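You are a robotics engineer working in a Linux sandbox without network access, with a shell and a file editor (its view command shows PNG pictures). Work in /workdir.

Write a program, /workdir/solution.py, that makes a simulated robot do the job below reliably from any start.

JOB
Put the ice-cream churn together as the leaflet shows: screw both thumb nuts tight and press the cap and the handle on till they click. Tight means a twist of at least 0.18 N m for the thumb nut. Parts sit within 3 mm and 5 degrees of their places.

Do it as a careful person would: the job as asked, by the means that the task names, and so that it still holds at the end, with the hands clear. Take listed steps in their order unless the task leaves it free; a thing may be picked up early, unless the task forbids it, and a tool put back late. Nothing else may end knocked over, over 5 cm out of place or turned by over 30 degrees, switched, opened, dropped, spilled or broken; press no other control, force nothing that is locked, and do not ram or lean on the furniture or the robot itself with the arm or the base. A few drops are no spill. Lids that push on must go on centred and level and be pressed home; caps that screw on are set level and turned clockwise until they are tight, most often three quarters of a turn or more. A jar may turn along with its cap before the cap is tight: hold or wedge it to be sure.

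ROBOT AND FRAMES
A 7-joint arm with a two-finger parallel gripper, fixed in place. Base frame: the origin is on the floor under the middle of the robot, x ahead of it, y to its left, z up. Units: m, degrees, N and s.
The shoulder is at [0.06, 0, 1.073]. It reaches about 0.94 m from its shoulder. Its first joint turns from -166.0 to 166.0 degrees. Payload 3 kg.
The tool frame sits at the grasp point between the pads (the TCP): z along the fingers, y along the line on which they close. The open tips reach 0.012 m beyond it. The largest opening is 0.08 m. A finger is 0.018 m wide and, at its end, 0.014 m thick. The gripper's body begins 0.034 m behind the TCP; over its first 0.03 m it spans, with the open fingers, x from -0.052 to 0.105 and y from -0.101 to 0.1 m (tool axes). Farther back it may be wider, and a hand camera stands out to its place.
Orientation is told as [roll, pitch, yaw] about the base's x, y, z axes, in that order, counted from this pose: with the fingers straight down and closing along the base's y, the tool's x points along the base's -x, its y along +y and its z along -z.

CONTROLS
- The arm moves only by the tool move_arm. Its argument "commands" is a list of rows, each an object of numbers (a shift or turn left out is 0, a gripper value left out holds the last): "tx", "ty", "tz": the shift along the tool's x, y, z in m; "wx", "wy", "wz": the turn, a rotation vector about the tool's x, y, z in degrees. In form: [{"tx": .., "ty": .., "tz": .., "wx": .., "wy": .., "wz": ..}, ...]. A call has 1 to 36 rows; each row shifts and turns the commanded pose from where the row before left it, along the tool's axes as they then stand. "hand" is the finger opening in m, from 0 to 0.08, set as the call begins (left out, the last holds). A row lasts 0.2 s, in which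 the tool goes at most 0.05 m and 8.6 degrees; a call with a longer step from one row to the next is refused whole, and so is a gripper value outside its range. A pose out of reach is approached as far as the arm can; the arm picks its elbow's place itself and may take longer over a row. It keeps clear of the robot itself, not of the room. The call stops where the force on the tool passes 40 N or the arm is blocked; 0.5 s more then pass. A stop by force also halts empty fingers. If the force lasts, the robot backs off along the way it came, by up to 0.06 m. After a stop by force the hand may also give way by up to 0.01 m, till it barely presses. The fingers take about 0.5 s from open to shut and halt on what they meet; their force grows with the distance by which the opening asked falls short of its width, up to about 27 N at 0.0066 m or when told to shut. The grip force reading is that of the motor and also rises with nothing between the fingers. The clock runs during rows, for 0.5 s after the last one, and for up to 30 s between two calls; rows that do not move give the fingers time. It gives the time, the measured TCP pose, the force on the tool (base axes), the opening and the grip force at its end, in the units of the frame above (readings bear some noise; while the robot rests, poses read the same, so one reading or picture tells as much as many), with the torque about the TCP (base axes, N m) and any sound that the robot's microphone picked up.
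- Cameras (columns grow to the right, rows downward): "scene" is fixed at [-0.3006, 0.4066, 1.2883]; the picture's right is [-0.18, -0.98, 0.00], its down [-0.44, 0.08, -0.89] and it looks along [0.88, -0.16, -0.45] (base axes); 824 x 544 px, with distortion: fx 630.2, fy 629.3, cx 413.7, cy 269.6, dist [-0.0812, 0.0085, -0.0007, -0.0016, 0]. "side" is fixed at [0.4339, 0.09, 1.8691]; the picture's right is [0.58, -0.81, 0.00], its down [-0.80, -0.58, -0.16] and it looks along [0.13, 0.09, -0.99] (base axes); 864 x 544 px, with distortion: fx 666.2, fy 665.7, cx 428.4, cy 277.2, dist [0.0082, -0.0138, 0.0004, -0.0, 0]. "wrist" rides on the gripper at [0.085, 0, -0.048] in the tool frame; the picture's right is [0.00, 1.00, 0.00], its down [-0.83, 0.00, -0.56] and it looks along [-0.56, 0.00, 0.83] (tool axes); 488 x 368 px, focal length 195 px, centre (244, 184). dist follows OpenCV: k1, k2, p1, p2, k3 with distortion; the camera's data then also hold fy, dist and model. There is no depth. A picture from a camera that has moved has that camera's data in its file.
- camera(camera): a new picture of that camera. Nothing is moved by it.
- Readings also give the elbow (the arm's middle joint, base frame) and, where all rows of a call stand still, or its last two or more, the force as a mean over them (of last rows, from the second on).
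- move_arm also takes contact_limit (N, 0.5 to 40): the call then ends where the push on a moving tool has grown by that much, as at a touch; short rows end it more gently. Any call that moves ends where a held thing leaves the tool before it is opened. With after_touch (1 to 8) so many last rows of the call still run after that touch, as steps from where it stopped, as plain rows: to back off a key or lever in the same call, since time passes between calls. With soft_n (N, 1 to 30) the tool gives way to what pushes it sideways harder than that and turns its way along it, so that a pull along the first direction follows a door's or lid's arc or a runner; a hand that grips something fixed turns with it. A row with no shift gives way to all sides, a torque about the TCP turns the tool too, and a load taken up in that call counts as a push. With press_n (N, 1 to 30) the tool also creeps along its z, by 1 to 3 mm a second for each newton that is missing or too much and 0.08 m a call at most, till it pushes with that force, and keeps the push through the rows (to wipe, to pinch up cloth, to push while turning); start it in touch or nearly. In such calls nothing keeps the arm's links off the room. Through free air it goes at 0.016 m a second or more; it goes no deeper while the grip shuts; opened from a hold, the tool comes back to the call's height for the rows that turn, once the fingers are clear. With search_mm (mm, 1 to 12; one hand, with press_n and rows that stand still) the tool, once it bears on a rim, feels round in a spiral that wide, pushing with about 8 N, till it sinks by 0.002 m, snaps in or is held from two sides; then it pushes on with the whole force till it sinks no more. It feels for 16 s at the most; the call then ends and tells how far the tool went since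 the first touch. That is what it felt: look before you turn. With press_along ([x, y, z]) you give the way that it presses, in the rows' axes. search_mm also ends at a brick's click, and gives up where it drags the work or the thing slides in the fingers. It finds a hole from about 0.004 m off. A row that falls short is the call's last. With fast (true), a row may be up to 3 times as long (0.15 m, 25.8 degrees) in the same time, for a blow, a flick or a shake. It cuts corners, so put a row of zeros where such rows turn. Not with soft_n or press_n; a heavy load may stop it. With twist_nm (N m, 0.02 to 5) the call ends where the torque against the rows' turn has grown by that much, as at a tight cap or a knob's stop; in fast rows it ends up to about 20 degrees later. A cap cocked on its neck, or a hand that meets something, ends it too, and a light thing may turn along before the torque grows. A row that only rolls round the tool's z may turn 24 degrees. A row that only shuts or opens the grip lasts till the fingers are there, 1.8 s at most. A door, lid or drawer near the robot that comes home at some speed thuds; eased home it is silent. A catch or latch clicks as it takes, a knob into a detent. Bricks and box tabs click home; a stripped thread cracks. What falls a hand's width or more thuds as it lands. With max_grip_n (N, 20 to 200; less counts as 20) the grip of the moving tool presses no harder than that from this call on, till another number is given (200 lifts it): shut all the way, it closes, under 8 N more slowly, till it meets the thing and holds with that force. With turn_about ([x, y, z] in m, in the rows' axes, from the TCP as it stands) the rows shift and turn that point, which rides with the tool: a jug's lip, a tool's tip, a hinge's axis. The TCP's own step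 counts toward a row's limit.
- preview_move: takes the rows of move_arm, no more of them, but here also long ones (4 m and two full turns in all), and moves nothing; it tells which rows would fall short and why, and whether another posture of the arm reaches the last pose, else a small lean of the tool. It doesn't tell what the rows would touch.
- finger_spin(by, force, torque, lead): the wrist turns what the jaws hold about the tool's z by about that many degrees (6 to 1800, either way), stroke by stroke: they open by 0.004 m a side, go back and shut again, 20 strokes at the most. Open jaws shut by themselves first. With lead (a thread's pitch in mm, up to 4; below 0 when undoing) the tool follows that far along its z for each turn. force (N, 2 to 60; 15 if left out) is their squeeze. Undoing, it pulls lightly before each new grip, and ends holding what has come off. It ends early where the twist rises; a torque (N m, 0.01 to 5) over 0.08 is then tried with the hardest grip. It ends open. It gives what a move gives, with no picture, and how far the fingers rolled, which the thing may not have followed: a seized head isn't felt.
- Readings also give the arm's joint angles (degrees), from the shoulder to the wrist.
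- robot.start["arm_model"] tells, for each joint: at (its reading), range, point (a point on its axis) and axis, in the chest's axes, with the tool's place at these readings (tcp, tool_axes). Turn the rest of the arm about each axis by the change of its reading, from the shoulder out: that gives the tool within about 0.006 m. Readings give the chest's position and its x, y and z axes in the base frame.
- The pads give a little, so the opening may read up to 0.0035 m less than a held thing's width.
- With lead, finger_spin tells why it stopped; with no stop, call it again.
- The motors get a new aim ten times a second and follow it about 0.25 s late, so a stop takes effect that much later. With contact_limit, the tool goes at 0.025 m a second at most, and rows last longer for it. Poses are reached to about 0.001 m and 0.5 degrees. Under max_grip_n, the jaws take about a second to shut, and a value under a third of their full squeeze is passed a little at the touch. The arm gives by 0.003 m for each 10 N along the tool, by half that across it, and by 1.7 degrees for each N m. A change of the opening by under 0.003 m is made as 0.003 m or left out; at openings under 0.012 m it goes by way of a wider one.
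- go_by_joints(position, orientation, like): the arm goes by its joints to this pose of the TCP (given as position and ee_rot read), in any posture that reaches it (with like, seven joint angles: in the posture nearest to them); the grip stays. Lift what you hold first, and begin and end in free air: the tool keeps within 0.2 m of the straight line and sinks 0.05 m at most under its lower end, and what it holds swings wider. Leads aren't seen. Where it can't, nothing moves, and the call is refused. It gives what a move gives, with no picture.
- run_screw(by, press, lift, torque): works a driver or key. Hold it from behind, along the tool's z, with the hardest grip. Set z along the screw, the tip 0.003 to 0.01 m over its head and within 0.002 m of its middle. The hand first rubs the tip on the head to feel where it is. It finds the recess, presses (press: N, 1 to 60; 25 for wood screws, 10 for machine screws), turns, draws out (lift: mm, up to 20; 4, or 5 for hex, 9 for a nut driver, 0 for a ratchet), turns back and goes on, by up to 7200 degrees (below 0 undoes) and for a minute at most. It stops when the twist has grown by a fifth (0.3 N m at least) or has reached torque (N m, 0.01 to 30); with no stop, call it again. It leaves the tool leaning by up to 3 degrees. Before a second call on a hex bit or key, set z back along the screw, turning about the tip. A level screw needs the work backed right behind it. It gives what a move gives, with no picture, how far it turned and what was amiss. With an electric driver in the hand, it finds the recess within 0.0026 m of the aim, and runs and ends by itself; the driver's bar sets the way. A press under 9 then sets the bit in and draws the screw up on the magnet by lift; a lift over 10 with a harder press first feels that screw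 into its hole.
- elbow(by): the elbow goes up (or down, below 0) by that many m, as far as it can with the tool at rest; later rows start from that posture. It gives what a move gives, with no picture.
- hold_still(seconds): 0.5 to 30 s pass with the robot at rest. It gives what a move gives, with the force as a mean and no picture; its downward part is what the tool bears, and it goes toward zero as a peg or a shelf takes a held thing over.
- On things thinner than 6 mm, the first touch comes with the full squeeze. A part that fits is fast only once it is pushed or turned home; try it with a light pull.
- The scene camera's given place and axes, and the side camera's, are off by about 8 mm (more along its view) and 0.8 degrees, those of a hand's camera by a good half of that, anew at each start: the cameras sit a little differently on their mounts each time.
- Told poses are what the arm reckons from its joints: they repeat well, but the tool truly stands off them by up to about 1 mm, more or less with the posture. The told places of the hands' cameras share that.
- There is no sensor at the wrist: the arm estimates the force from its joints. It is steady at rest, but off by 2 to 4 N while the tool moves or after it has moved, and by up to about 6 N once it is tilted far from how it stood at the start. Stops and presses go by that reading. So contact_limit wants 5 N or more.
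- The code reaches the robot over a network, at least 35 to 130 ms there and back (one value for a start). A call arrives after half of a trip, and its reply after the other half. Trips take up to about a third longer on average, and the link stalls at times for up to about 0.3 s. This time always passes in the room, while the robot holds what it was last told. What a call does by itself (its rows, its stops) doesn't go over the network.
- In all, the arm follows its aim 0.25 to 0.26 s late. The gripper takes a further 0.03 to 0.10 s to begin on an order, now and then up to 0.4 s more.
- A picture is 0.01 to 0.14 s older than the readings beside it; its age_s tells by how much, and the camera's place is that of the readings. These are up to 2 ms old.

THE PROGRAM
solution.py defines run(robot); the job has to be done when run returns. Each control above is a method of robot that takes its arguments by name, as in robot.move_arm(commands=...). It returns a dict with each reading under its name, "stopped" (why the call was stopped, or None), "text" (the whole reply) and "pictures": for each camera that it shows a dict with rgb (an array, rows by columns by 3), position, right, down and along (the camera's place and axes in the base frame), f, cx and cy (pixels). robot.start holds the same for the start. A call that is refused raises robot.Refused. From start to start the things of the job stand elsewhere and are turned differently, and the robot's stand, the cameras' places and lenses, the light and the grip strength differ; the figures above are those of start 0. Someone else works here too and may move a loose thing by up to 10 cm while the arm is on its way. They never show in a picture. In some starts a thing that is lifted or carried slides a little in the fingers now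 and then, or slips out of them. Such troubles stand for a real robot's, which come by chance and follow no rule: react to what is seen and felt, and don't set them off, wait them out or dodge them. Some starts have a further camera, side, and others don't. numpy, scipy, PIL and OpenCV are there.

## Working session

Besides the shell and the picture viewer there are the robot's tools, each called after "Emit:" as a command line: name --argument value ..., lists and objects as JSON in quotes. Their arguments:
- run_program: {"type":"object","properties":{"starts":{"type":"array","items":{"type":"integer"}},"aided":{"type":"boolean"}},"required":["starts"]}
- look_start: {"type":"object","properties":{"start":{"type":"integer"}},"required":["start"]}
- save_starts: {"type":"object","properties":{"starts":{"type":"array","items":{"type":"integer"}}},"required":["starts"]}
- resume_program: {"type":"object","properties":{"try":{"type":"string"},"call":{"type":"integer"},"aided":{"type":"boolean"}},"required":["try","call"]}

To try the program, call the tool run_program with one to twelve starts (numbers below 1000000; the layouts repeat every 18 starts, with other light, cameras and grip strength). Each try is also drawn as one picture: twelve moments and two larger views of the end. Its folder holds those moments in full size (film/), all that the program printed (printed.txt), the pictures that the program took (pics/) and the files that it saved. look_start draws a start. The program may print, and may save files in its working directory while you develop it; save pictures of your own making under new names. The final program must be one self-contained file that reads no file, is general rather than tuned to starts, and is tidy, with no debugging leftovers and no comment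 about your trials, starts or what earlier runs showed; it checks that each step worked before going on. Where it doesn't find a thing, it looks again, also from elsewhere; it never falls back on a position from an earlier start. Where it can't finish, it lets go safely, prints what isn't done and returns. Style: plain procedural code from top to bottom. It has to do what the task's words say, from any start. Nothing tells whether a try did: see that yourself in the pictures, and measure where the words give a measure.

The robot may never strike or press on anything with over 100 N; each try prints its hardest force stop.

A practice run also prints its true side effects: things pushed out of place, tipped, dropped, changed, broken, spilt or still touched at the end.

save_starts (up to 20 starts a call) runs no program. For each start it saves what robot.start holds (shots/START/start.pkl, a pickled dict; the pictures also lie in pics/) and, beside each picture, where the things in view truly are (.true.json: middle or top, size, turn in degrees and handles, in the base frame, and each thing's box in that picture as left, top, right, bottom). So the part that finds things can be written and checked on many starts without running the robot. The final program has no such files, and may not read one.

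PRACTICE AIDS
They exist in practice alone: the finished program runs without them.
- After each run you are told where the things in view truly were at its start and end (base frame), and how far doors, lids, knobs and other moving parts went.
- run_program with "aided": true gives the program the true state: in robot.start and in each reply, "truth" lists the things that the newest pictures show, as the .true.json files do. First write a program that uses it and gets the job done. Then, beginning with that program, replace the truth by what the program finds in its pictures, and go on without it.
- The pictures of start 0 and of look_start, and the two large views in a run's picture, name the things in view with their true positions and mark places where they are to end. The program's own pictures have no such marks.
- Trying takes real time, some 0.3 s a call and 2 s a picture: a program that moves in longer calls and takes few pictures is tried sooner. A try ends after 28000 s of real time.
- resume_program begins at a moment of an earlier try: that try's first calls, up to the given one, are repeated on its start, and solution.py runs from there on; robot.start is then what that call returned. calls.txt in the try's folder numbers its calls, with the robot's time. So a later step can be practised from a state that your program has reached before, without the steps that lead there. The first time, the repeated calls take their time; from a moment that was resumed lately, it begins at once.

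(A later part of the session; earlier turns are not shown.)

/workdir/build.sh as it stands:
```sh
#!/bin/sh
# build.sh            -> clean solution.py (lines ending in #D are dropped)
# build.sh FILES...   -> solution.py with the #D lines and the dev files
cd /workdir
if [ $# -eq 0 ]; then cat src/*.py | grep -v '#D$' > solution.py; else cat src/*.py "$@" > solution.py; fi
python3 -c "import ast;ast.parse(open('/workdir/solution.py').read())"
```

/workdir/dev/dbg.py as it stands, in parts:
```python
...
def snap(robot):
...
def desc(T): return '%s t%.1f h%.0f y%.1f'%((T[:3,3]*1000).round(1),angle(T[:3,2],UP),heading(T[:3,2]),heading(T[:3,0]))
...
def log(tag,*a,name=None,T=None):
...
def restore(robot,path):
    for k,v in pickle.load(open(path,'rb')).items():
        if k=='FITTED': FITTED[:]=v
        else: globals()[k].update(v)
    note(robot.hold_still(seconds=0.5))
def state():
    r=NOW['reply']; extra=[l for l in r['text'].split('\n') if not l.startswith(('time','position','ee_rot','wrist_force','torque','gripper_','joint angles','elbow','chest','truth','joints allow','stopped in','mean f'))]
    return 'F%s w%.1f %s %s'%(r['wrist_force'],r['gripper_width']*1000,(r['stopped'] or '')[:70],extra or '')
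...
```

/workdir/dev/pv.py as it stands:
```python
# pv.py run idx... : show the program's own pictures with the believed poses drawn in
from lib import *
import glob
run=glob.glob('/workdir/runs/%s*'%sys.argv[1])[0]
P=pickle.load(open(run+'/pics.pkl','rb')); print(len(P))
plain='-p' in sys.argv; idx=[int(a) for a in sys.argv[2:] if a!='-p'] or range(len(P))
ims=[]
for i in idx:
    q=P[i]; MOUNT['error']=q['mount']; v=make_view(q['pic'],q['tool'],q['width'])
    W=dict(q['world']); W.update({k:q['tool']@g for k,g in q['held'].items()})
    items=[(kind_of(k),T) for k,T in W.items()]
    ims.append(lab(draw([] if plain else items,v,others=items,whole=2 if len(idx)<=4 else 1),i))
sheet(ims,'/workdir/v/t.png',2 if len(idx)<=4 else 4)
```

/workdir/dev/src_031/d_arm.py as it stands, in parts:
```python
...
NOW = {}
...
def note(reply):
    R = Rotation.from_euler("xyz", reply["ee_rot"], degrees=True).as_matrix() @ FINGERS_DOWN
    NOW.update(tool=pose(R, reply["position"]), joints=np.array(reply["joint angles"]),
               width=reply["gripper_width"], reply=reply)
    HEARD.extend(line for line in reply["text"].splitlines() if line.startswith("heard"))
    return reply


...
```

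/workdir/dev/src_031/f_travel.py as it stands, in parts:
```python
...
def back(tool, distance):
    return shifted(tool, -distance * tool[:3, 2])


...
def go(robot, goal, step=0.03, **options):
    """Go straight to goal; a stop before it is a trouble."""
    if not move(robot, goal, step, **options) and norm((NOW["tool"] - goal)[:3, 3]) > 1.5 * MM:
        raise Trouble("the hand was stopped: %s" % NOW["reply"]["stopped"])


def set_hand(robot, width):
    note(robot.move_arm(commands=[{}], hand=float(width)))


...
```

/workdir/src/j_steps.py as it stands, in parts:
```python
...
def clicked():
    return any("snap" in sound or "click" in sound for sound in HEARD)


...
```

View /workdir/v/t.png

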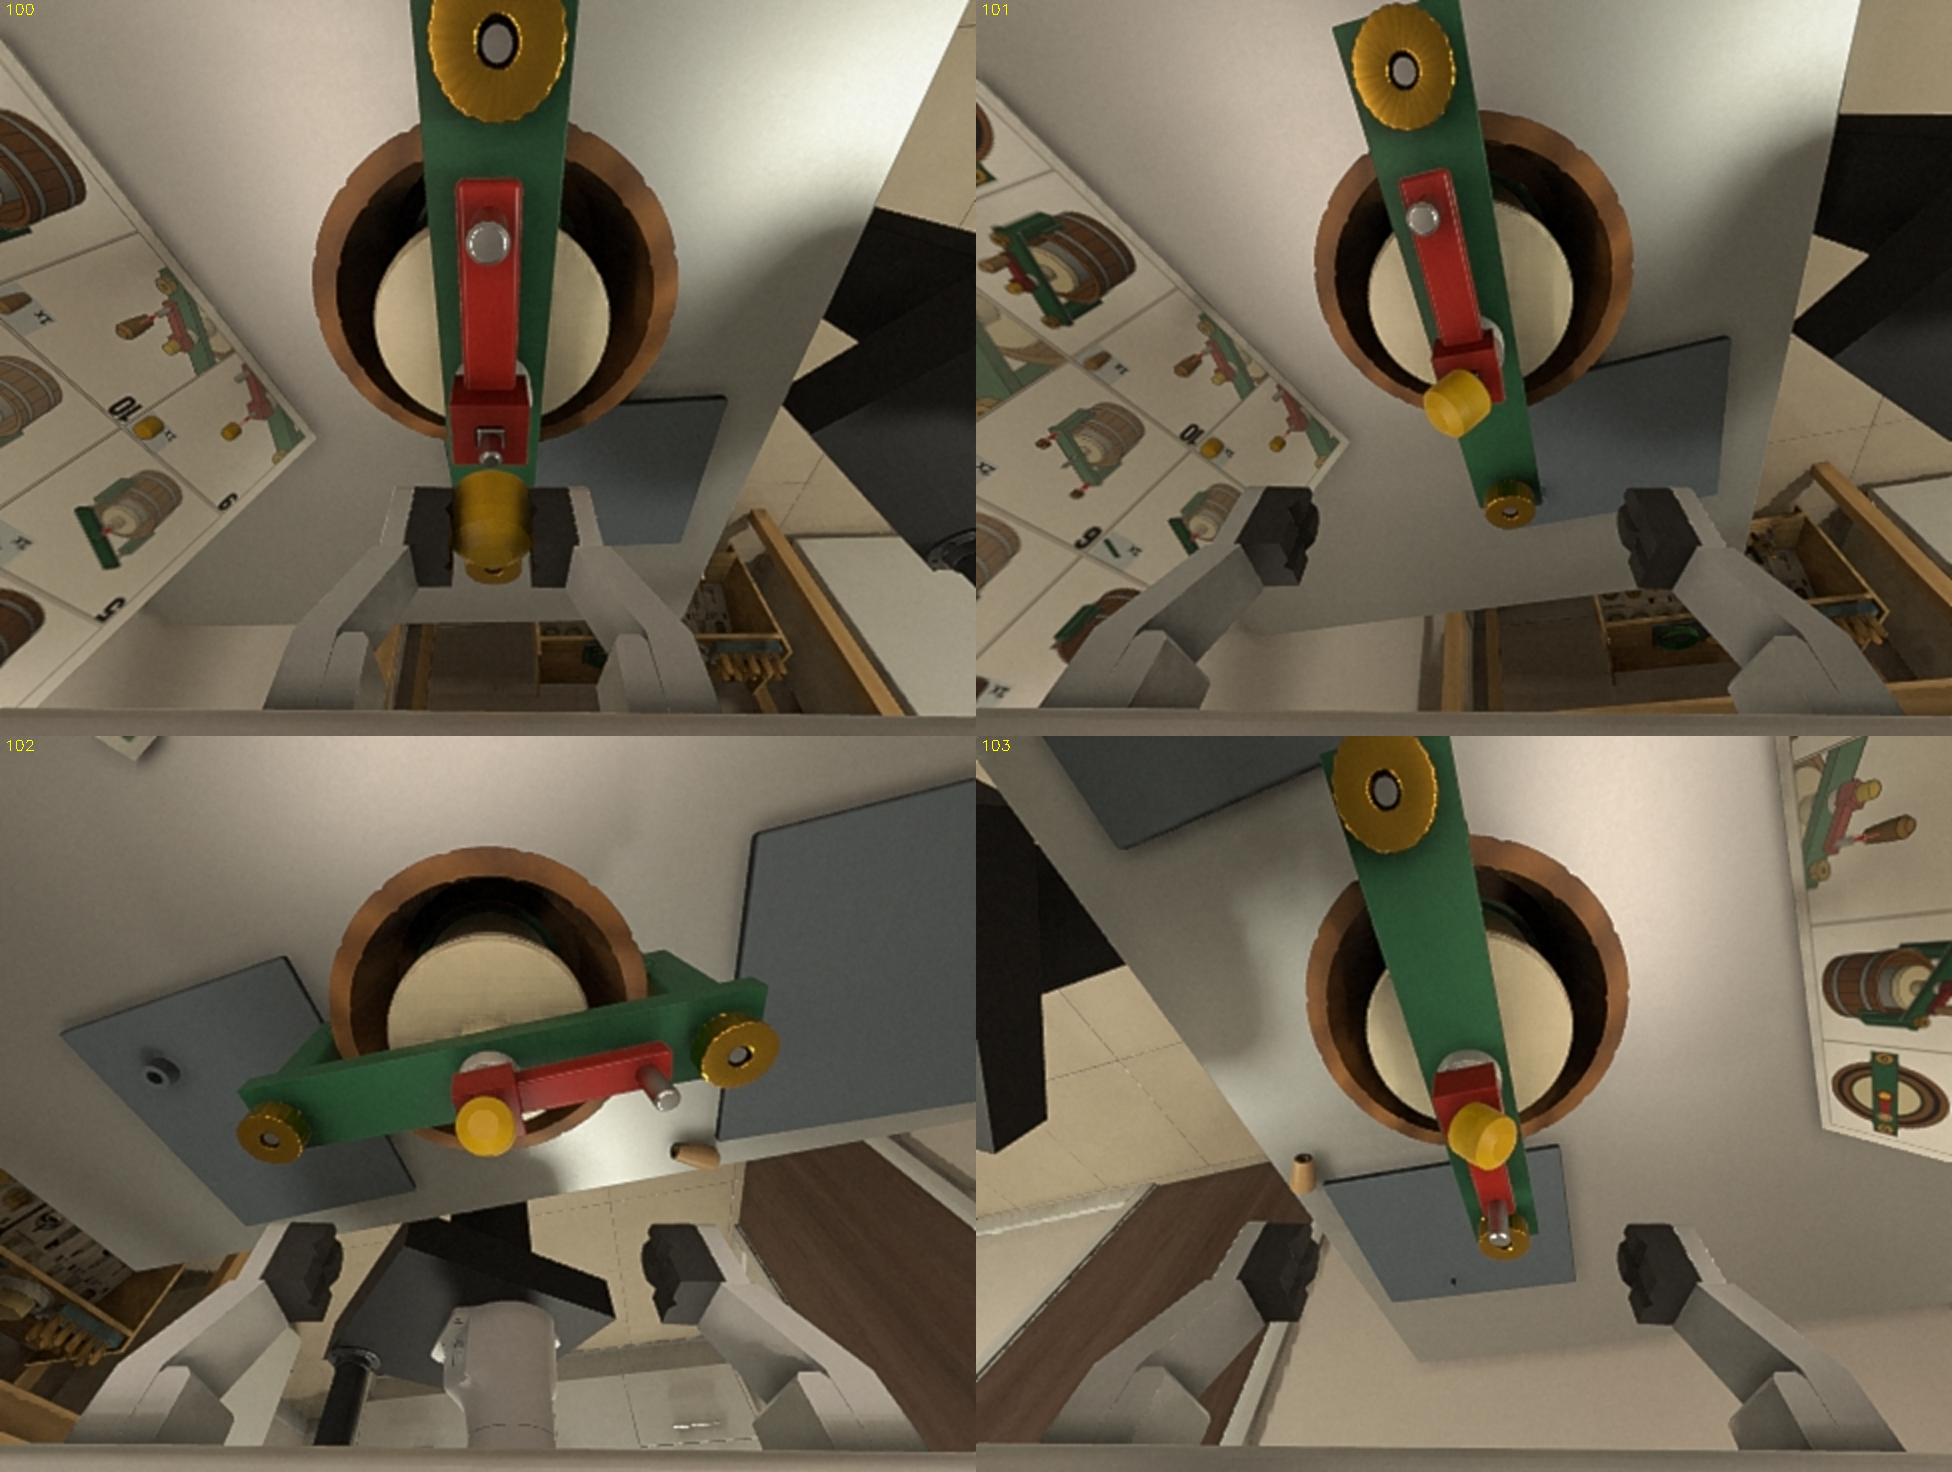

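```bash
cd /workdir; for d in runs/037_start81 runs/037_start73 runs/037_start78 runs/031_start58 runs/030*; do echo == $d; sed -n '/saved crank/,/saved handle/p' $d/log.txt | grep -e lowered -e "off seat" -e pressed -e "measured cap" -e "measured handle" -e "in hand" -e "shut" | cut -c1-150 | sed 's/stopped in row.*//'; done 2>/dev/null | head -150
```

```text
== runs/037_start81
[1201 c249 p99] measured cap 0.46 [428.9 186.5 740.2] t0.5 h15 y148.0 | err [-0.1 -0.5  0.7] true t0 y-92.0
[1201 c249 p99]   off seat  cap [-134.  -192.5 -193.9] 0.47 -156.62
[1218 c250 p100]   shut  [-0.3  0.  -0.2] F[-0.5, 1.5, -2.6] w18.7  
[1222 c250 p101]   in hand 0.46 slid -0.8 swung 0.0  w18.7 believed | err [-0.3 -0.1 -0.4] true t0 y-91.0
[1228 c251 p102]   in hand 0.52 slid -1.0 swung 0.0  w18.5 believed | err [ 0.1 -0.5 -0.2] true t0 y-76.0
[1234 c251 p102]   lowered  0 [ 0.8 -0.2  1.1] F[1.4, 3.1, 0.4] w18.5 
[1251 c252 p105] measured cap 0.57 [563.4 378.8 935.6] t0.8 h49 y-146.2 | err [ 0.5 -1.1  0.1] true t0 y-75.0
[1251 c252 p105]   off seat  cap [ 0.5 -0.2  1.5] 0.77 -90.80
[1260 c252 p105]   pressed  10 [ 1.3  1.  -3.6] F[0.4, 0.7, 8.9] w0.0  ['heard: snap']
[1278 c254 p108] measured cap 0.58 [563.1 378.3 934.5] t1.1 h19 y124.9 | err [ 0.2 -0.7 -0. ] true t0 y-75.0
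[1278 c254 p108]   off seat  cap [ 0.2 -0.7  0.4] 1.11 -179.66
[1320 c262 p114] measured handle 0.43 [563.6 192.4 750.6] t86.1 h-121 y164.8 | err [ 0.3 -1.3  0. ] true t86 y-14.0
[1320 c262 p114]   off seat  handle [ -46.5 -153.7 -192.4] 83.95 -140.37
[1340 c264 p115]   shut  [0.7 0.  0.5] F[-0.2, 2.0, -1.4] w24.6  
[1344 c265 p116]   in hand 0.44 slid 0.0 swung 0.1  w24.6 believed | err [-0.8 -0.7  0.9] true t85 y-7.0
[1353 c266 p117]   in hand 0.44 slid 0.5 swung 0.0  w24.4 believed | err [ 0.1 -1.8 -0.5] true t4 y-84.0
[1358 c266 p117]   lowered  0 [ 0.4 -0.8 17.5] F[2.9, 1.4, -1.5] w24.4 
[1359 c267 p118]   in hand 0.42 slid -0.1 swung -0.2  w24.4 believed | err [ 0.1 -1.3  0.1] true t3 y-84.0
[1365 c267 p118]   lowered  1 [ 0.7 -0.8  9.5] F[4.3, 1.5, -0.4] w24.4 
[1366 c268 p119]   in hand 0.41 slid 0.4 swung 0.0  w24.4 believed | err [ 0.6 -1.5 -0. ] true t3 y-84.0
[1372 c268 p119]   lowered  2 [ 1.6 -0.3  0.2] F[2.2, 0.8, 0.4] w24.4 
[1397 c270 p122] measured handle 0.57 [599.5 329.2 923.7] t3.9 h-64 y-41.8 | err [ 0.2 -1.2  0.6] true t4 y-82.0
[1397 c270 p122]   off seat  handle [1.2 0.3 1.2] 0.54 12.96
[1406 c270 p122]   pressed  10 [ 1.7  1.2 -5.1] F[-2.2, 0.0, 9.5] w0.0  
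[1409 c270 p122]   pressed  15 [ 2.5  0.7 -6.2] F[0.1, -0.5, 14.3] w0.0  ['heard: snap']
[1427 c272 p125] measured handle 0.55 [598.9 329.  922.6] t3.6 h-64 y-23.5 | err [ 0.5 -1.2  0.5] true t4 y-83.0
[1427 c272 p125]   off seat  handle [0.7 0.2 0.1] 0.33 31.28
== runs/037_start73
[1440 c401 p120] measured cap 0.39 [589.  144.9 740.9] t1.0 h31 y26.5 | err [ 0.1 -0.   1.4] true t0 y162.0
[1440 c414 p120]   off seat  cap [   9.3 -189.4 -193.6] 1.03 77.19
[1470 c415 p121]   shut  [-0.3 -0.9  0.3] F[-2.4, -1.4, -0.4] w19.1  
[1474 c415 p122]   in hand 0.41 slid -0.2 swung 0.0  w19.1 believed | err [-0.   0.3  1. ] true t1 y162.0
[1480 c415 p123]   in hand 0.28 slid -0.1 swung 0.0  w19.1 believed | err [-0.5  0.6  0.1] true t1 y171.0
[1486 c416 p123]   lowered  0 [ 0.4 -0.3  2. ] F[-0.8, 0.2, 2.9] w19.1 
[1507 c417 p126] measured cap 0.45 [581.  334.7 936.7] t1.8 h-147 y113.1 | err [0.8 0.6 1.2] true t0 y170.0
[1507 c417 p126]   off seat  cap [0.9 0.3 2.1] 1.75 163.56
[1519 c417 p126]   pressed  10 [ 1.2  0.1 -3. ] F[-2.7, -1.0, 9.0] w0.0  
[1521 c417 p126]   pressed  15 [ 1.9  0.4 -4.2] F[-3.0, -0.9, 15.7] w0.0  ['heard: snap']
[1540 c419 p129] measured cap 0.46 [580.  333.3 935.2] t0.9 h34 y137.4 | err [0.1 0.4 0.7] true t0 y170.0
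[1540 c419 p129]   off seat  cap [ 0.2 -0.9  0.7] 0.91 -172.07
[1575 c423 p135] measured handle 0.38 [816.4 -40.2 751.1] t86.6 h-12 y-96.0 | err [-0.2  0.2  0.4] true t86 y-119.0
[1575 c431 p135]   off seat  handle [ 218.3 -330.  -192.7] 83.78 -45.07
[1603 c435 p136]   shut  [-0.1  0.2  0.1] F[-1.1, 0.5, -0.5] w24.6  
[1607 c435 p137]   in hand 0.33 slid -1.5 swung 0.8  w24.6 believed | err [ 1. -0.  0.] true t85 y-125.0
[1621 c437 p138]   in hand 0.27 slid 5.3 swung 0.0  w24.6 believed | err [-0.5  0.1  0.6] true t15 y101.0
[1623 c438 p139]   in hand 0.27 slid -1.0 swung 0.0  w24.6 believed | err [-0.4 -0.2 -4.9] true t15 y101.0
[1632 c438 p139]   lowered  0 [-0.1  0.3 -4.3] F[-0.2, -1.2, 4.4] w24.6 
[1656 c440 p142] measured handle 0.36 [336.3 452.6 751.5] t0.4 h79 y36.6 | err [ 0.3 -0.3  1.4] true t0 y101.0
[1656 c448 p142]   off seat  handle [-283.2  167.5 -171.7] 3.54 87.55
[1682 c449 p143]   shut  [0.5 0.1 0.1] F[-2.0, -1.4, 1.9] w24.6  
[1686 c449 p144]   in hand 0.42 slid -0.2 swung 0.0  w24.6 believed | err [-0.4 -0.3  0.5] true t1 y101.0
[1694 c449 p145]   in hand 0.37 slid 0.0 swung 0.0  w24.6 believed | err [-0.4  0.   1.3] true t2 y61.0
[1702 c450 p145]   lowered  0 [0.2 0.3 0.6] F[0.2, -0.4, 4.2] w24.6 
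[1724 c451 p148] measured handle 0.47 [619.2 286.  924.4] t3.7 h-50 y43.7 | err [ 0.1 -0.1  1.2] true t3 y60.0
[1724 c451 p148]   off seat  handle [ 0.5 -0.6  1.1] 0.58 94.67
[1736 c452 p148]   pressed  10 [ 0.5  0.2 -4.1] F[-1.7, -0.5, 10.0] w0.0  
[1738 c452 p148]   pressed  15 [ 1.1  0.4 -5.7] F[-0.9, -0.4, 13.9] w0.0  
[1741 c452 p148]   pressed  20 [ 2.2 -0.4 -6.7] F[0.0, -2.4, 20.4] w0.0  ['heard: snap']
[1759 c454 p151] measured handle 0.46 [618.4 285.3 923. ] t3.6 h-55 y19.5 | err [0.2 0.1 0.9] true t4 y59.0
[1759 c454 p151]   off seat  handle [-0.3 -1.5 -0.3] 0.77 70.39
== runs/037_start78
[1215 c256 p106] measured cap 0.47 [621.1 152.1 750. ] t0.1 h64 y143.0 | err [ 0.1 -0.8  0.5] true t0 y26.0
[1215 c256 p106]   off seat  cap [  69.4 -333.3 -184.1] 0.10 -176.64
[1227 c256 p107]   shut  [0.2 0.1 0.2] F[2.6, 0.3, 1.2] w18.9  
[1232 c256 p108]   in hand 0.57 slid -0.3 swung 0.0  w18.9 believed | err [ 0.2 -0.6 -0.6] true t0 y26.0
[1237 c257 p109]   in hand 0.56 slid -0.6 swung 0.0  w18.9 believed | err [-0.3 -0.7  0.1] true t0 y42.0
[1242 c257 p109]   lowered  0 [0.3 0.7 1.3] F[2.7, -0.2, 2.3] w18.9 
[1261 c258 p112] measured cap 0.62 [552.5 486.1 935.5] t0.5 h101 y113.2 | err [ 0.4  0.2 -0. ] true t0 y42.0
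[1261 c258 p112]   off seat  cap [0.5 0.9 1.3] 0.54 153.57
[1272 c258 p112]   pressed  10 [ 0.7 -0.3 -2. ] F[2.0, -1.0, 10.0] w0.0  
[1275 c258 p112]   pressed  15 [ 0.8  0.3 -3.1] F[2.4, -0.1, 14.0] w0.0  ['heard: snap']
[1292 c259 p115] measured cap 0.59 [551.9 485.4 934.2] t0.7 h133 y23.4 | err [-0.1 -0.5 -0.3] true t0 y42.0
[1292 c259 p115]   off seat  cap [-0.  -0.   0.1] 0.66 63.65
[1329 c263 p121] measured handle 0.48 [664.1 108.4 760.5] t86.4 h-173 y-87.3 | err [ 0.4 -0.1 -0.1] true t86 y80.0
[1329 c263 p121]   off seat  handle [  43.5 -338.9 -182.7] 88.34 -46.61
[1344 c266 p122]   shut  [-0.3  0.1 -0.9] F[2.7, -0.4, 1.3] w24.6  
[1348 c266 p123]   in hand 0.66 slid 0.2 swung -7.5  w24.6 believed | err [-0.1  0.1  0.1] true t87 y83.0
[1357 c267 p124]   in hand 0.36 slid 6.0 swung 0.0  w24.6 believed | err [ 1.  -0.8 -0.5] true t10 y-28.0
[1359 c267 p125]   in hand 0.36 slid -0.3 swung 0.0  w24.6 believed | err [ 0.9 -0.9 -6.9] true t10 y-28.0
[1364 c267 p125]   lowered  0 [ 0.8 -1.2 12.3] F[4.5, -1.5, 0.3] w24.6 
[1365 c268 p126]   in hand 0.37 slid -0.2 swung 0.0  w24.6 believed | err [ 0.7 -0.5 -7.2] true t10 y-28.0
[1368 c268 p126]   lowered  1 [ 0.8 -0.8 12.5] F[2.8, -1.0, 0.6] w24.6 
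[1370 c268 p127]   in hand 0.37 slid -1.8 swung 0.0  w24.6 believed | err [ 0.8 -1.2 -7. ] true t10 y-29.0
[1373 c268 p127]   lowered  2 [ 1.  -0.1 12.5] F[2.8, -1.3, 1.0] w24.6 
[1374 c268 p128]   in hand 0.38 slid -0.6 swung 0.0  w24.6 believed | err [ 1.  -0.8 -6.9] true t10 y-28.0
[1378 c268 p128]   lowered  3 [ 0.1  0.5 12.4] F[3.6, -1.5, 0.3] w24.6 
[1379 c268 p129]   in hand 0.37 slid -0.7 swung 0.0  w24.6 believed | err [ 0.7 -0.4 -6.8] true t9 y-28.0
[1383 c268 p129]   lowered  4 [-0.1  0.1 12.4] F[3.1, -0.8, 0.0] w24.6 
[1384 c268 p130]   in hand 0.37 slid 0.0 swung 0.0  w24.6 believed | err [ 0.9 -0.3 -7.1] true t9 y-28.0
[1388 c268 p130]   lowered  5 [ 0.  -0.5 12.5] F[3.4, -1.7, 0.8] w24.6 
[1388 c268 p131]   in hand 0.38 slid -0.4 swung 0.0  w24.6 believed | err [ 1.  -0.9 -6.9] true t9 y-28.0
[1392 c268 p131]   lowered  6 [ 1.5 -1.  12.2] F[3.8, -1.2, 0.6] w24.6 
[1393 c268 p132]   in hand 0.36 slid 0.4 swung 0.0  w24.6 believed | err [ 0.4 -0.3 -6.3] true t9 y-28.0
[1397 c268 p132]   lowered  7 [ 1.9 -0.  11.9] F[4.9, -1.3, 0.5] w24.6 
[1398 c269 p133]   in hand 0.37 slid 0.4 swung 0.0  w24.6 believed | err [ 0.8 -0.4 -6.5] true t9 y-29.0
[1402 c269 p133]   lowered  8 [ 1.4  0.9 12.2] F[3.6, -1.3, 0.6] w24.6 
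[1403 c269 p134]   in hand 0.37 slid -0.5 swung 0.0  w24.6 believed | err [ 0.6 -1.2 -6.8] true t9 y-29.0
[1407 c269 p134]   lowered  9 [ 0.4  1.7 12.7] F[3.5, -1.2, 0.1] w24.6 
[1408 c269 p135]   in hand 0.37 slid -1.1 swung 0.0  w24.6 believed | err [ 0.4 -0.7 -6.9] true t9 y-28.0
[1412 c269 p135]   lowered  10 [-1.1  0.6 12.4] F[4.3, -1.6, -0.7] w24.6 
[1413 c269 p136]   in hand 0.38 slid -0.1 swung 0.0  w24.6 believed | err [ 0.7 -0.7 -7.1] true t8 y-29.0
[1417 c269 p136]   lowered  11 [-1.3  0.2 12.5] F[3.9, -0.8, -0.5] w24.6 
[1418 c269 p137]   in hand 0.38 slid 1.1 swung 0.0  w24.6 believed | err [ 0.7 -0.1 -7.1] true t9 y-29.0
[1422 c269 p137]   lowered  12 [-1.  -1.3 12.4] F[3.5, 0.2, 0.8] w24.6 
[1423 c269 p138]   in hand 0.37 slid -0.2 swung 0.0  w24.6 believed | err [ 1.  -0.5 -7.1] true t8 y-28.0
[1426 c269 p138]   lowered  13 [ 0.1 -1.9 12.2] F[3.5, -0.8, 0.7] w24.6 
[1428 c270 p139]   in hand 0.38 slid 1.3 swung 0.0  w24.6 believed | err [ 0.1 -0.3 -7.3] true t9 y-28.0
[1435 c270 p140]   in hand 0.48 slid -4.1 swung 0.0  w24.6 believed | err [ 1.2 -0.8 -7. ] true t6 y-33.0
[1443 c270 p140]   lowered  0 [-0.4  0.3 -5.2] F[2.9, -2.4, 2.7] w24.6  
[1469 c272 p143] measured handle 0.38 [587.5 239.3 750.4] t0.2 h-82 y-28.7 | err [ 0.5 -0.7  0.3] true t0 y-33.0
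[1499 c286 p146]   off seat  handle [ -11.  -203.3 -171.2] 4.21 13.47
[1516 c287 p147]   shut  [ 0.1 -0.1 -0.1] F[1.9, -1.1, 1.5] w24.3  
[1520 c288 p148]   in hand 0.50 slid -0.0 swung 0.0  w24.3 believed | err [ 0.4 -0.5  0.6] true t1 y-33.0
[1525 c288 p149]   in hand 0.45 slid -0.1 swung 0.0  w24.3 believed | err [ 0.5 -0.7  0.1] true t4 y-24.0
[1533 c288 p149]   lowered  0 [ 0.9 -0.1  1. ] F[1.0, 0.0, 1.7] w24.3 
[1549 c290 p152] measured handle 0.59 [597.5 443.6 923.7] t3.7 h-36 y85.9 | err [ 0.7 -0.3  0.5] true t4 y-23.0
[1549 c290 p152]   off seat  handle [0.5 0.2 2. ] 0.61 128.08
[1561 c290 p152]   pressed  10 [ 0.5  0.2 -3.7] F[2.8, -1.1, 9.4] w0.0  
[1564 c290 p152]   pressed  15 [ 0.6  0.4 -5.3] F[3.3, -1.1, 14.7] w0.0  
[1566 c290 p152]   pressed  20 [ 2.2  0.4 -6. ] F[4.2, -1.7, 20.5] w0.0  ['heard: snap']
[1584 c292 p155] measured handle 0.56 [597.1 444.  922.2] t3.8 h-55 y98.2 | err [-0.  -0.2  0. ] true t4 y-24.0
[1584 c292 p155]   off seat  handle [-0.4  0.2  0.5] 1.38 140.30
== runs/031_start58
[1677 c322 p165] measured cap 0.43 [510.  -75.  750.5] t87.8 h45 y125.2 | err [0.1 0.  0.8] true t86 y-55.0
[1677 c322 p165]   off seat  cap [  38.6 -409.5 -191.8] 87.78 176.27
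[1691 c324 p166]   shut  [-0.5  0.7 -0.3] F[0.0, 0.1, -0.3] w18.8  
[1696 c324 p167]   in hand 0.52 slid -2.4 swung 0.0  w18.8 believed | err [ 0.5  0.2 -1.6] true t88 y-46.0
[1704 c324 p168]   in hand 0.46 slid -0.7 swung 0.0  w18.8 believed | err [-1.  -0.8  0. ] true t3 y74.0
[1709 c325 p168]   lowered  0 [ 0.2 -0.4  0.5] F[1.4, -0.6, -1.7] w18.8 
[1728 c326 p171] measured cap 0.57 [478.4 341.  935. ] t1.0 h100 y-146.8 | err [0.4 0.1 0.5] true t1 y74.0
[1728 c326 p171]   off seat  cap [0.8 0.8 0.9] 0.97 -95.51
[1737 c326 p171]   pressed  10 [ 0.9  0.1 -2.2] F[-2.8, -1.9, 10.2] w0.0  
[1755 c327 p174] measured cap 0.57 [478.3 340.7 934.8] t1.9 h38 y-124.5 | err [-0.5 -0.2  0.3] true t1 y74.0
[1755 c327 p174]   off seat  cap [1.1 0.5 0.7] 1.86 -73.31
[1784 c331 p180] measured handle 0.37 [465.   27.5 751.3] t86.6 h-78 y17.1 | err [-0.3 -0.8  0.6] true t86 y-169.0
[1784 c331 p180]   off seat  handle [ -48.2 -286.5 -192. ] 83.88 68.17
[1801 c332 p181]   shut  [-0.1  0.1 -0.7] F[0.0, 0.0, 1.4] w24.6  
[1805 c333 p182]   in hand 0.50 slid -0.0 swung -0.2  w24.6 believed | err [ 0.4 -1.   0.1] true t87 y-170.0
[1833 c334 p186] measured handle 0.53 [517.  292.9 924.7] t3.0 h-54 y-97.0 | err [-0.3 -0.   0.6] true t3 y6.0
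[1833 c334 p186]   off seat  handle [-0.1 -0.8  2. ] 0.47 -45.91
[1844 c334 p186]   pressed  10 [ 1.4  0.7 -5.4] F[1.2, -1.6, 10.6] w0.0  
[1847 c334 p186]   pressed  15 [ 2.9  0.  -6.3] F[3.5, -3.3, 16.1] w0.0  ['heard: snap']
[1865 c336 p189] measured handle 0.53 [516.4 293.4 923.4] t3.3 h-63 y-71.9 | err [0.  0.3 1.2] true t3 y6.0
[1865 c336 p189]   off seat  handle [-0.7 -0.6  0.6] 1.00 -20.88
== runs/030_start54
[1366 c255 p119] measured cap 0.50 [880.2 108.7 740.6] t0.6 h79 y-8.0 | err [ 0.2 -0.2  1.1] true t0 y-40.0
[1366 c255 p119]   off seat  cap [ 288.1 -158.3 -194.1] 0.58 43.85
[1384 c261 p120]   shut  [-0.6  0.2  0.5] F[-1.7, 0.2, 3.0] w18.8  
[1388 c261 p121]   in hand 0.54 slid -0.3 swung 0.0  w18.8 believed | err [-0.3 -0.4  0.3] true t0 y-41.0
```

```bash
cd /workdir; awk '{ if ($0 ~ /1(19[0-9]|20[0-9])\.[0-9]/) print }' runs/037_start85/calls.txt | cut -c1-250; ls runs/037_start85 runs/037_start85/film
```

```text
506 1190.9 s go_by_joints
507 1192.8 s move_arm
508 1193.6 s move_arm
509 1194.7 s hold_still
510 1194.8 s camera
511 1199.9 s move_arm
512 1200.9 s move_arm
513 1202.7 s move_arm
514 1204.0 s move_arm
515 1205.2 s move_arm
516 1206.2 s move_arm
517 1207.3 s hold_still
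518 1207.4 s camera
runs/037_start85:
calls.txt
film
film.png
log.txt
pics
pics.pkl
printed.txt
solution.py
state_bridge.pkl
state_bush.pkl
state_can.pkl
state_crank.pkl
state_dasher.pkl
state_end.pkl
state_lid.pkl
state_nut1.pkl
state_nut2.pkl
state_survey.pkl

runs/037_start85/film:
00_0s.png
01_51s.png
02_129s.png
03_219s.png
04_358s.png
05_590s.png
06_906s.png
07_1184s.png
08_1490s.png
09_1855s.png
10_2339s.png
11_2743s.png
```

```bash
cd /workdir; cat > dev/x8.py <<'E'
def xrun(robot):
    restore(robot,'/workdir/runs/037_start85/state_crank.pkl')
    def t(tag):
        snap(robot); log(tag,desc(NOW['tool']),state(),[ (q['centre'],q['tilt'],q['yaw']) for k in ('cap','dasher','crank') for q in TRUTH.get(k,[])])
    t('after lowering')
    set_hand(robot,0.0352); t('opened')
    go(robot, back(NOW["tool"], 0.015), 0.003); t('back')
E
./build.sh dev/dbg.py dev/x8.py
```

```text
(no output)
```

Emit:
resume_program --try "037_start85" --call 511 --aided true

```text
start 85: the program ran to its end; ended at 1207 s after 9 calls; force stops 0; side effects: churn cap is still touched; picture: runs/038_start85/film.png
truly, at the start (base frame, m): churn tub middle [0.509, 0.289, 0.829], turned -47.0 degrees; churn can middle [0.303, 0.233, 0.802], turned 55.0 degrees; churn dasher middle [0.298, 0.5, 0.843], turned -44.0 degrees; can lid middle [0.16, 0.479, 0.762], turned -116.0 degrees; churn bridge middle [0.829, 0.071, 0.753], turned 176.0 degrees; white bush middle [0.729, -0.021, 0.76], turned -48.0 degrees; red crank middle [0.704, -0.102, 0.765], turned 131.0 degrees; thumb nut middle [0.716, 0.233, 0.748], turned -49.0 degrees; thumb nut middle [0.373, 0.139, 0.748], turned -103.0 degrees; shaft cap middle [0.501, 0.045, 0.748], turned -19.0 degrees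; crank handle middle [0.461, 0.022, 0.752], turned -179.0 degrees; crank board middle [0.659, 0.011, 0.75], turned -48.0 degrees; dasher board middle [0.279, 0.415, 0.752], turned -44.0 degrees
truly, at the end (base frame, m): churn tub middle [0.509, 0.289, 0.829], turned -48.0 degrees; churn can middle [0.51, 0.29, 0.81], turned 53.0 degrees; churn dasher middle [0.511, 0.289, 0.851], turned -48.0 degrees; can lid middle [0.511, 0.289, 0.872], turned -31.0 degrees; churn bridge middle [0.51, 0.289, 0.898], turned 132.0 degrees; white bush middle [0.511, 0.289, 0.904], turned 2.0 degrees; red crank middle [0.532, 0.267, 0.929], turned -48.0 degrees; thumb nut middle [0.444, 0.362, 0.912], turned -39.0 degrees; thumb nut middle [0.575, 0.216, 0.912], turned -116.0 degrees; shaft cap middle [0.52, 0.296, 0.945], turned -37.0 degrees; crank handle middle [0.461, 0.022, 0.752], turned -179.0 degrees; dasher board middle [0.279, 0.415, 0.752], turned -44.0 degrees; leaflet middle [0.746, 0.519, 0.873], turned -30.0 degrees; crank board middle [0.659, 0.011, 0.75], turned -48.0 degrees
```

```bash
cd /workdir/dev; cat ../runs/038_start85/log.txt | cut -c1-400; OMP_NUM_THREADS=1 python3 pv.py 038_start85 0 1 2 -p
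```

```text
[1202 c1 p0] after lowering  [511.3 288.5 949.9] t179.6 h-165 y-48.4 F[0.2, 0.2, 3.3] w18.6   [([0.511, 0.289, 0.944], 1, -20.0), ([0.511, 0.289, 0.851], 0, -48.0), ([0.531, 0.267, 0.929], 3, -48.0)]
      truth: cap moved [0.511, 0.289, 0.944] -> [0.517, 0.294, 0.946]
[1204 c1 p1] opened  [510.8 289.1 950.1] t179.6 h-165 y-48.4 F[0.8, -0.1, 3.0] w35.7   [([0.517, 0.294, 0.946], 56, -29.0), ([0.511, 0.289, 0.851], 0, -48.0), ([0.532, 0.267, 0.929], 3, -48.0)]
[1207 c1 p2] back  [511.2 288.9 964.7] t179.6 h-165 y-48.4 F[-0.5, -1.0, 1.8] w35.7   [([0.52, 0.296, 0.945], 70, -37.0), ([0.511, 0.289, 0.851], 0, -48.0), ([0.532, 0.267, 0.929], 3, -48.0)]
saved end t= 1207.3
3
```

View /workdir/v/t.png

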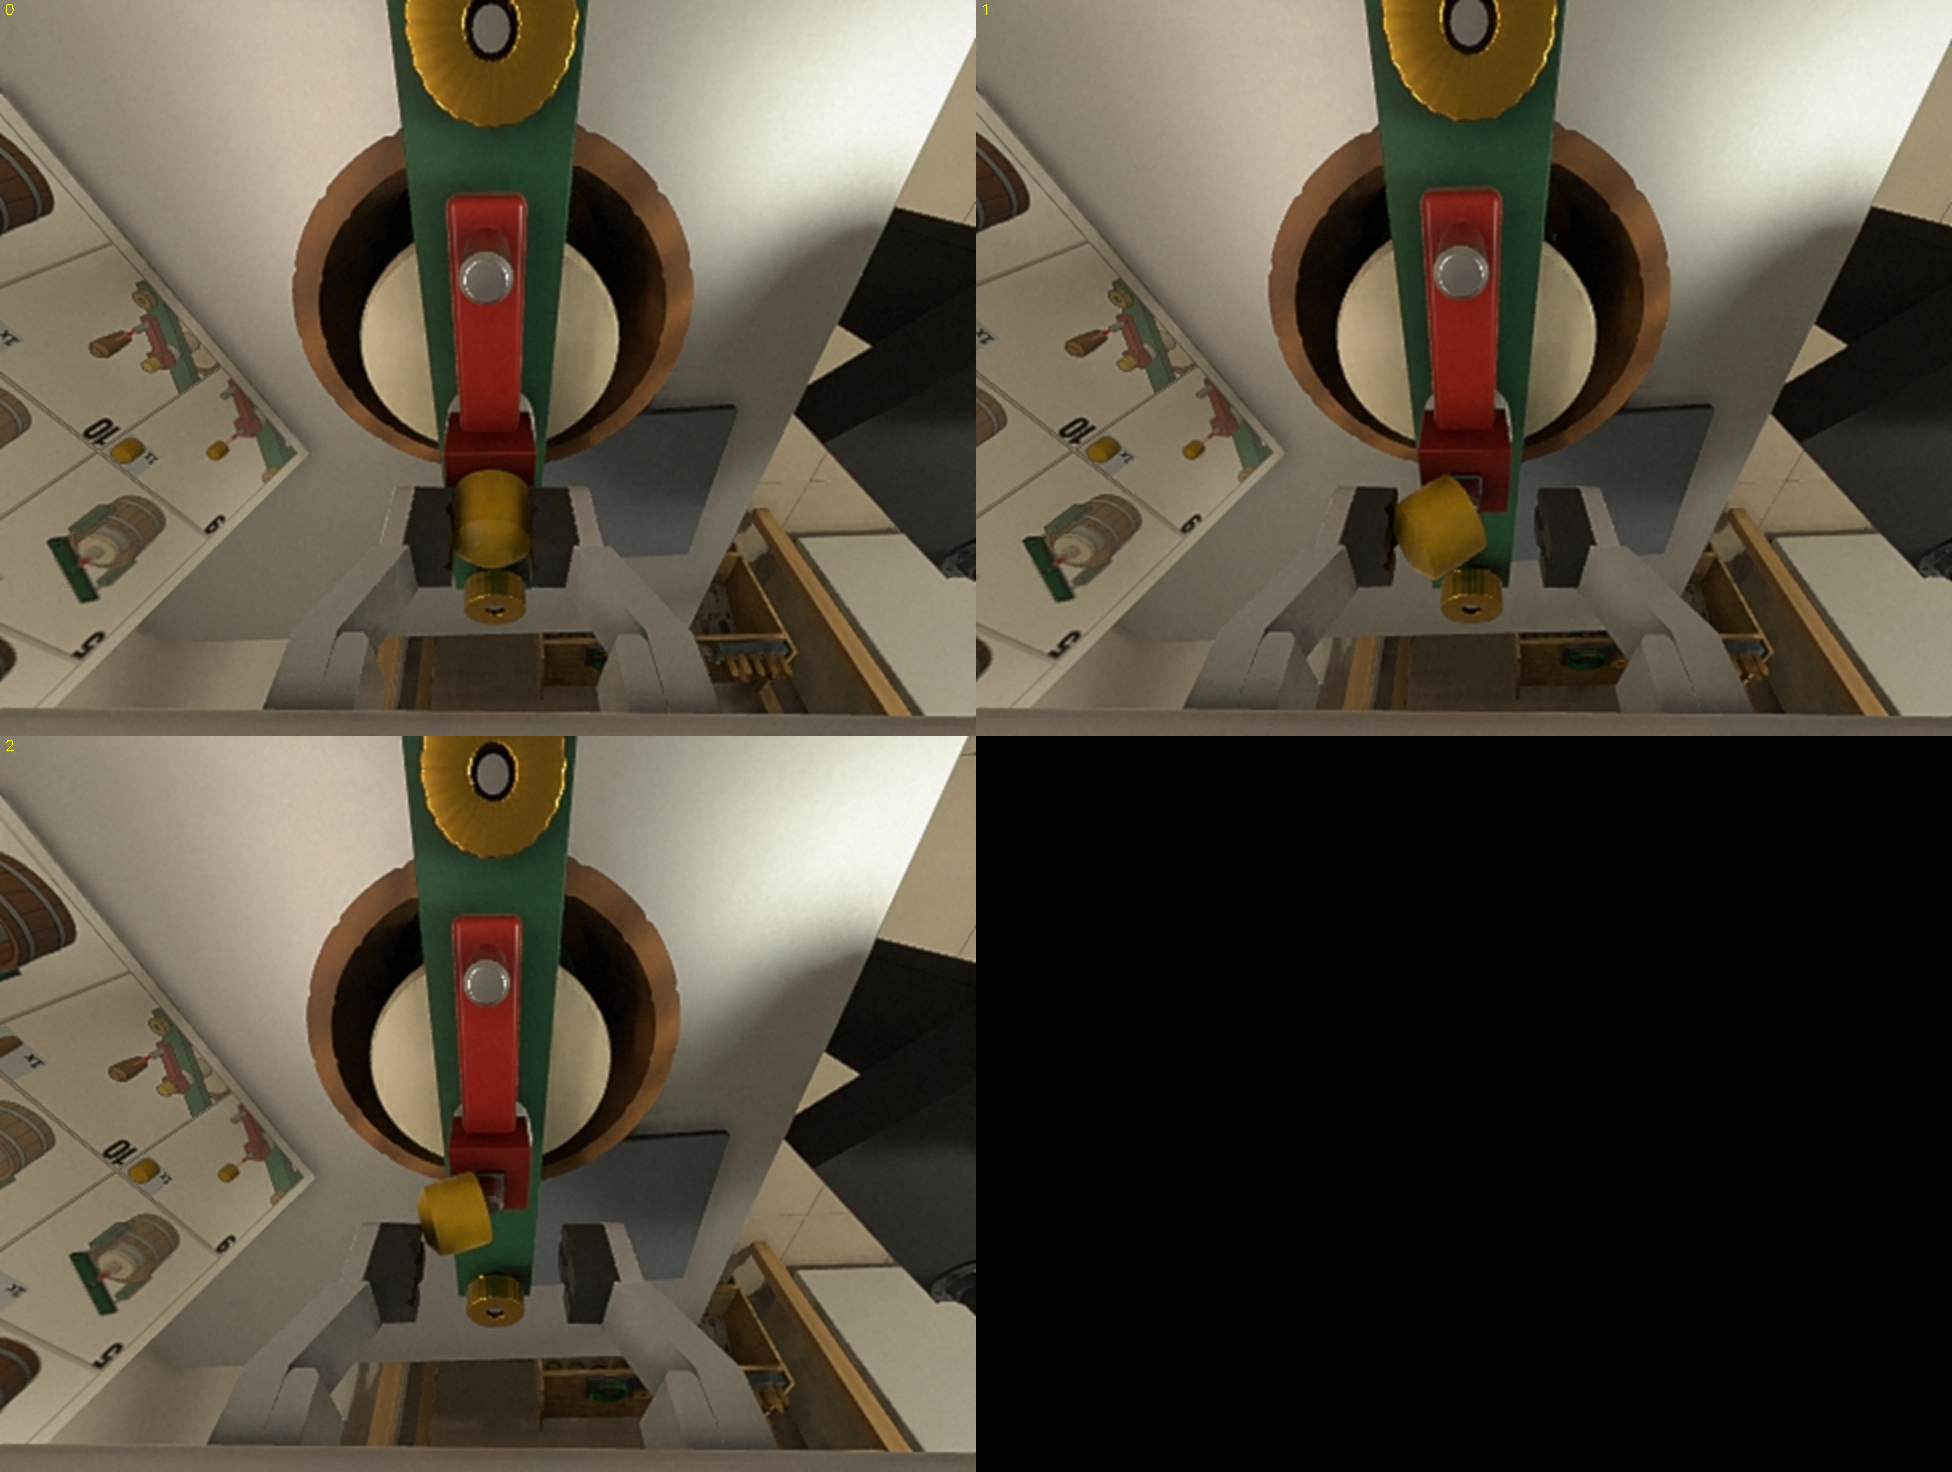

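```bash
cd /workdir; cat > dev/x8.py <<'E'
def xrun(robot):
    restore(robot,'/workdir/runs/037_start85/state_crank.pkl')
    def t(tag):
        snap(robot); log(tag,desc(NOW['tool']),state(),[ (q['centre'],q['tilt'],q['yaw']) for k in ('cap','dasher','crank') for q in TRUTH.get(k,[])])
    t('after lowering')
    for force in (10,15,20,25):
        note(robot.move_arm(commands=[{}] * 10, press_n=force, press_along=(-NOW['tool'][2,:3]).tolist())); log('pressed',force,desc(NOW['tool']),state())
        if clicked(): break
    t('pressed')
    set_hand(robot,0.0352); t('opened')
    go(robot, back(NOW["tool"], 0.015), 0.003); t('back')
E
./build.sh dev/dbg.py dev/x8.py; cd dev;  OMP_NUM_THREADS=1 python3 pv.py 037_start78 123 124 125 140
```

```text
159
```

Emit:
resume_program --try "037_start85" --call 511 --aided true

```text
start 85: the program ran to its end; ended at 1214 s after 13 calls; force stops 0; side effects: none; picture: runs/039_start85/film.png
truly, at the start (base frame, m): churn tub middle [0.509, 0.289, 0.829], turned -47.0 degrees; churn can middle [0.303, 0.233, 0.802], turned 55.0 degrees; churn dasher middle [0.298, 0.5, 0.843], turned -44.0 degrees; can lid middle [0.16, 0.479, 0.762], turned -116.0 degrees; churn bridge middle [0.829, 0.071, 0.753], turned 176.0 degrees; white bush middle [0.729, -0.021, 0.76], turned -48.0 degrees; red crank middle [0.704, -0.102, 0.765], turned 131.0 degrees; thumb nut middle [0.716, 0.233, 0.748], turned -49.0 degrees; thumb nut middle [0.373, 0.139, 0.748], turned -103.0 degrees; shaft cap middle [0.501, 0.045, 0.748], turned -19.0 degrees; crank handle middle [0.461, 0.022, 0.752], turned -179.0 degrees; crank board middle [0.659, 0.011, 0.75], turned -48.0 degrees; dasher board middle [0.279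, 0.415, 0.752], turned -44.0 degrees
truly, at the end (base frame, m): churn tub middle [0.509, 0.289, 0.829], turned -48.0 degrees; churn can middle [0.51, 0.29, 0.81], turned 53.0 degrees; can lid middle [0.511, 0.289, 0.872], turned -31.0 degrees; churn bridge middle [0.51, 0.289, 0.898], turned 132.0 degrees; white bush middle [0.511, 0.289, 0.904], turned 3.0 degrees; red crank middle [0.532, 0.268, 0.929], turned -48.0 degrees; thumb nut middle [0.444, 0.362, 0.912], turned -39.0 degrees; thumb nut middle [0.575, 0.216, 0.912], turned -116.0 degrees; shaft cap middle [0.512, 0.29, 0.943], turned -20.0 degrees; crank handle middle [0.461, 0.022, 0.752], turned -179.0 degrees; dasher board middle [0.279, 0.415, 0.752], turned -44.0 degrees; leaflet middle [0.746, 0.519, 0.873], turned -30.0 degrees; crank board middle [0.659, 0.011, 0.75], turned -48.0 degrees
```

```bash
cd /workdir; cat runs/039_start85/log.txt | cut -c1-300
```

```text
[1202 c0 p0] after lowering  [511.3 288.5 949.9] t179.6 h-165 y-48.4 F[0.2, 0.2, 3.3] w18.6   [([0.511, 0.289, 0.944], 1, -20.0), ([0.511, 0.289, 0.851], 0, -48.0), ([0.531, 0.267, 0.929], 3, -48.0)]
[1205 c0 p0] pressed  10 [511.3 289.4 949.7] t179.8 h-165 y-48.4 F[0.3, 0.2, 10.4] w18.6  
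[1207 c0 p0] pressed  15 [512.2 289.7 948.6] t179.9 h177 y-48.4 F[-1.2, -1.1, 15.4] w18.6  ['heard: snap']
[1208 c0 p1] pressed  [512.2 289.7 948.6] t179.9 h177 y-48.4 F[-1.2, -1.3, 15.4] w18.6   [([0.512, 0.29, 0.943], 1, -20.0), ([0.511, 0.289, 0.851], 1, -48.0), ([0.532, 0.268, 0.929], 3, -48.0)]
[1211 c0 p2] opened  [512.1 289.7 948.7] t179.9 h132 y-48.4 F[-0.5, -0.5, 3.3] w35.7   [([0.512, 0.29, 0.943], 1, -20.0), ([0.511, 0.289, 0.851], 1, -48.0), ([0.532, 0.268, 0.929], 3, -48.0)]
[1214 c0 p3] back  [511.  289.1 957.4] t179.9 h132 y-48.4 F[-1.4, 0.6, 0.1] w35.7   [([0.512, 0.29, 0.943], 1, -20.0), ([0.511, 0.289, 0.851], 1, -48.0), ([0.532, 0.268, 0.929], 3, -48.0)]
saved end t= 1213.8
```

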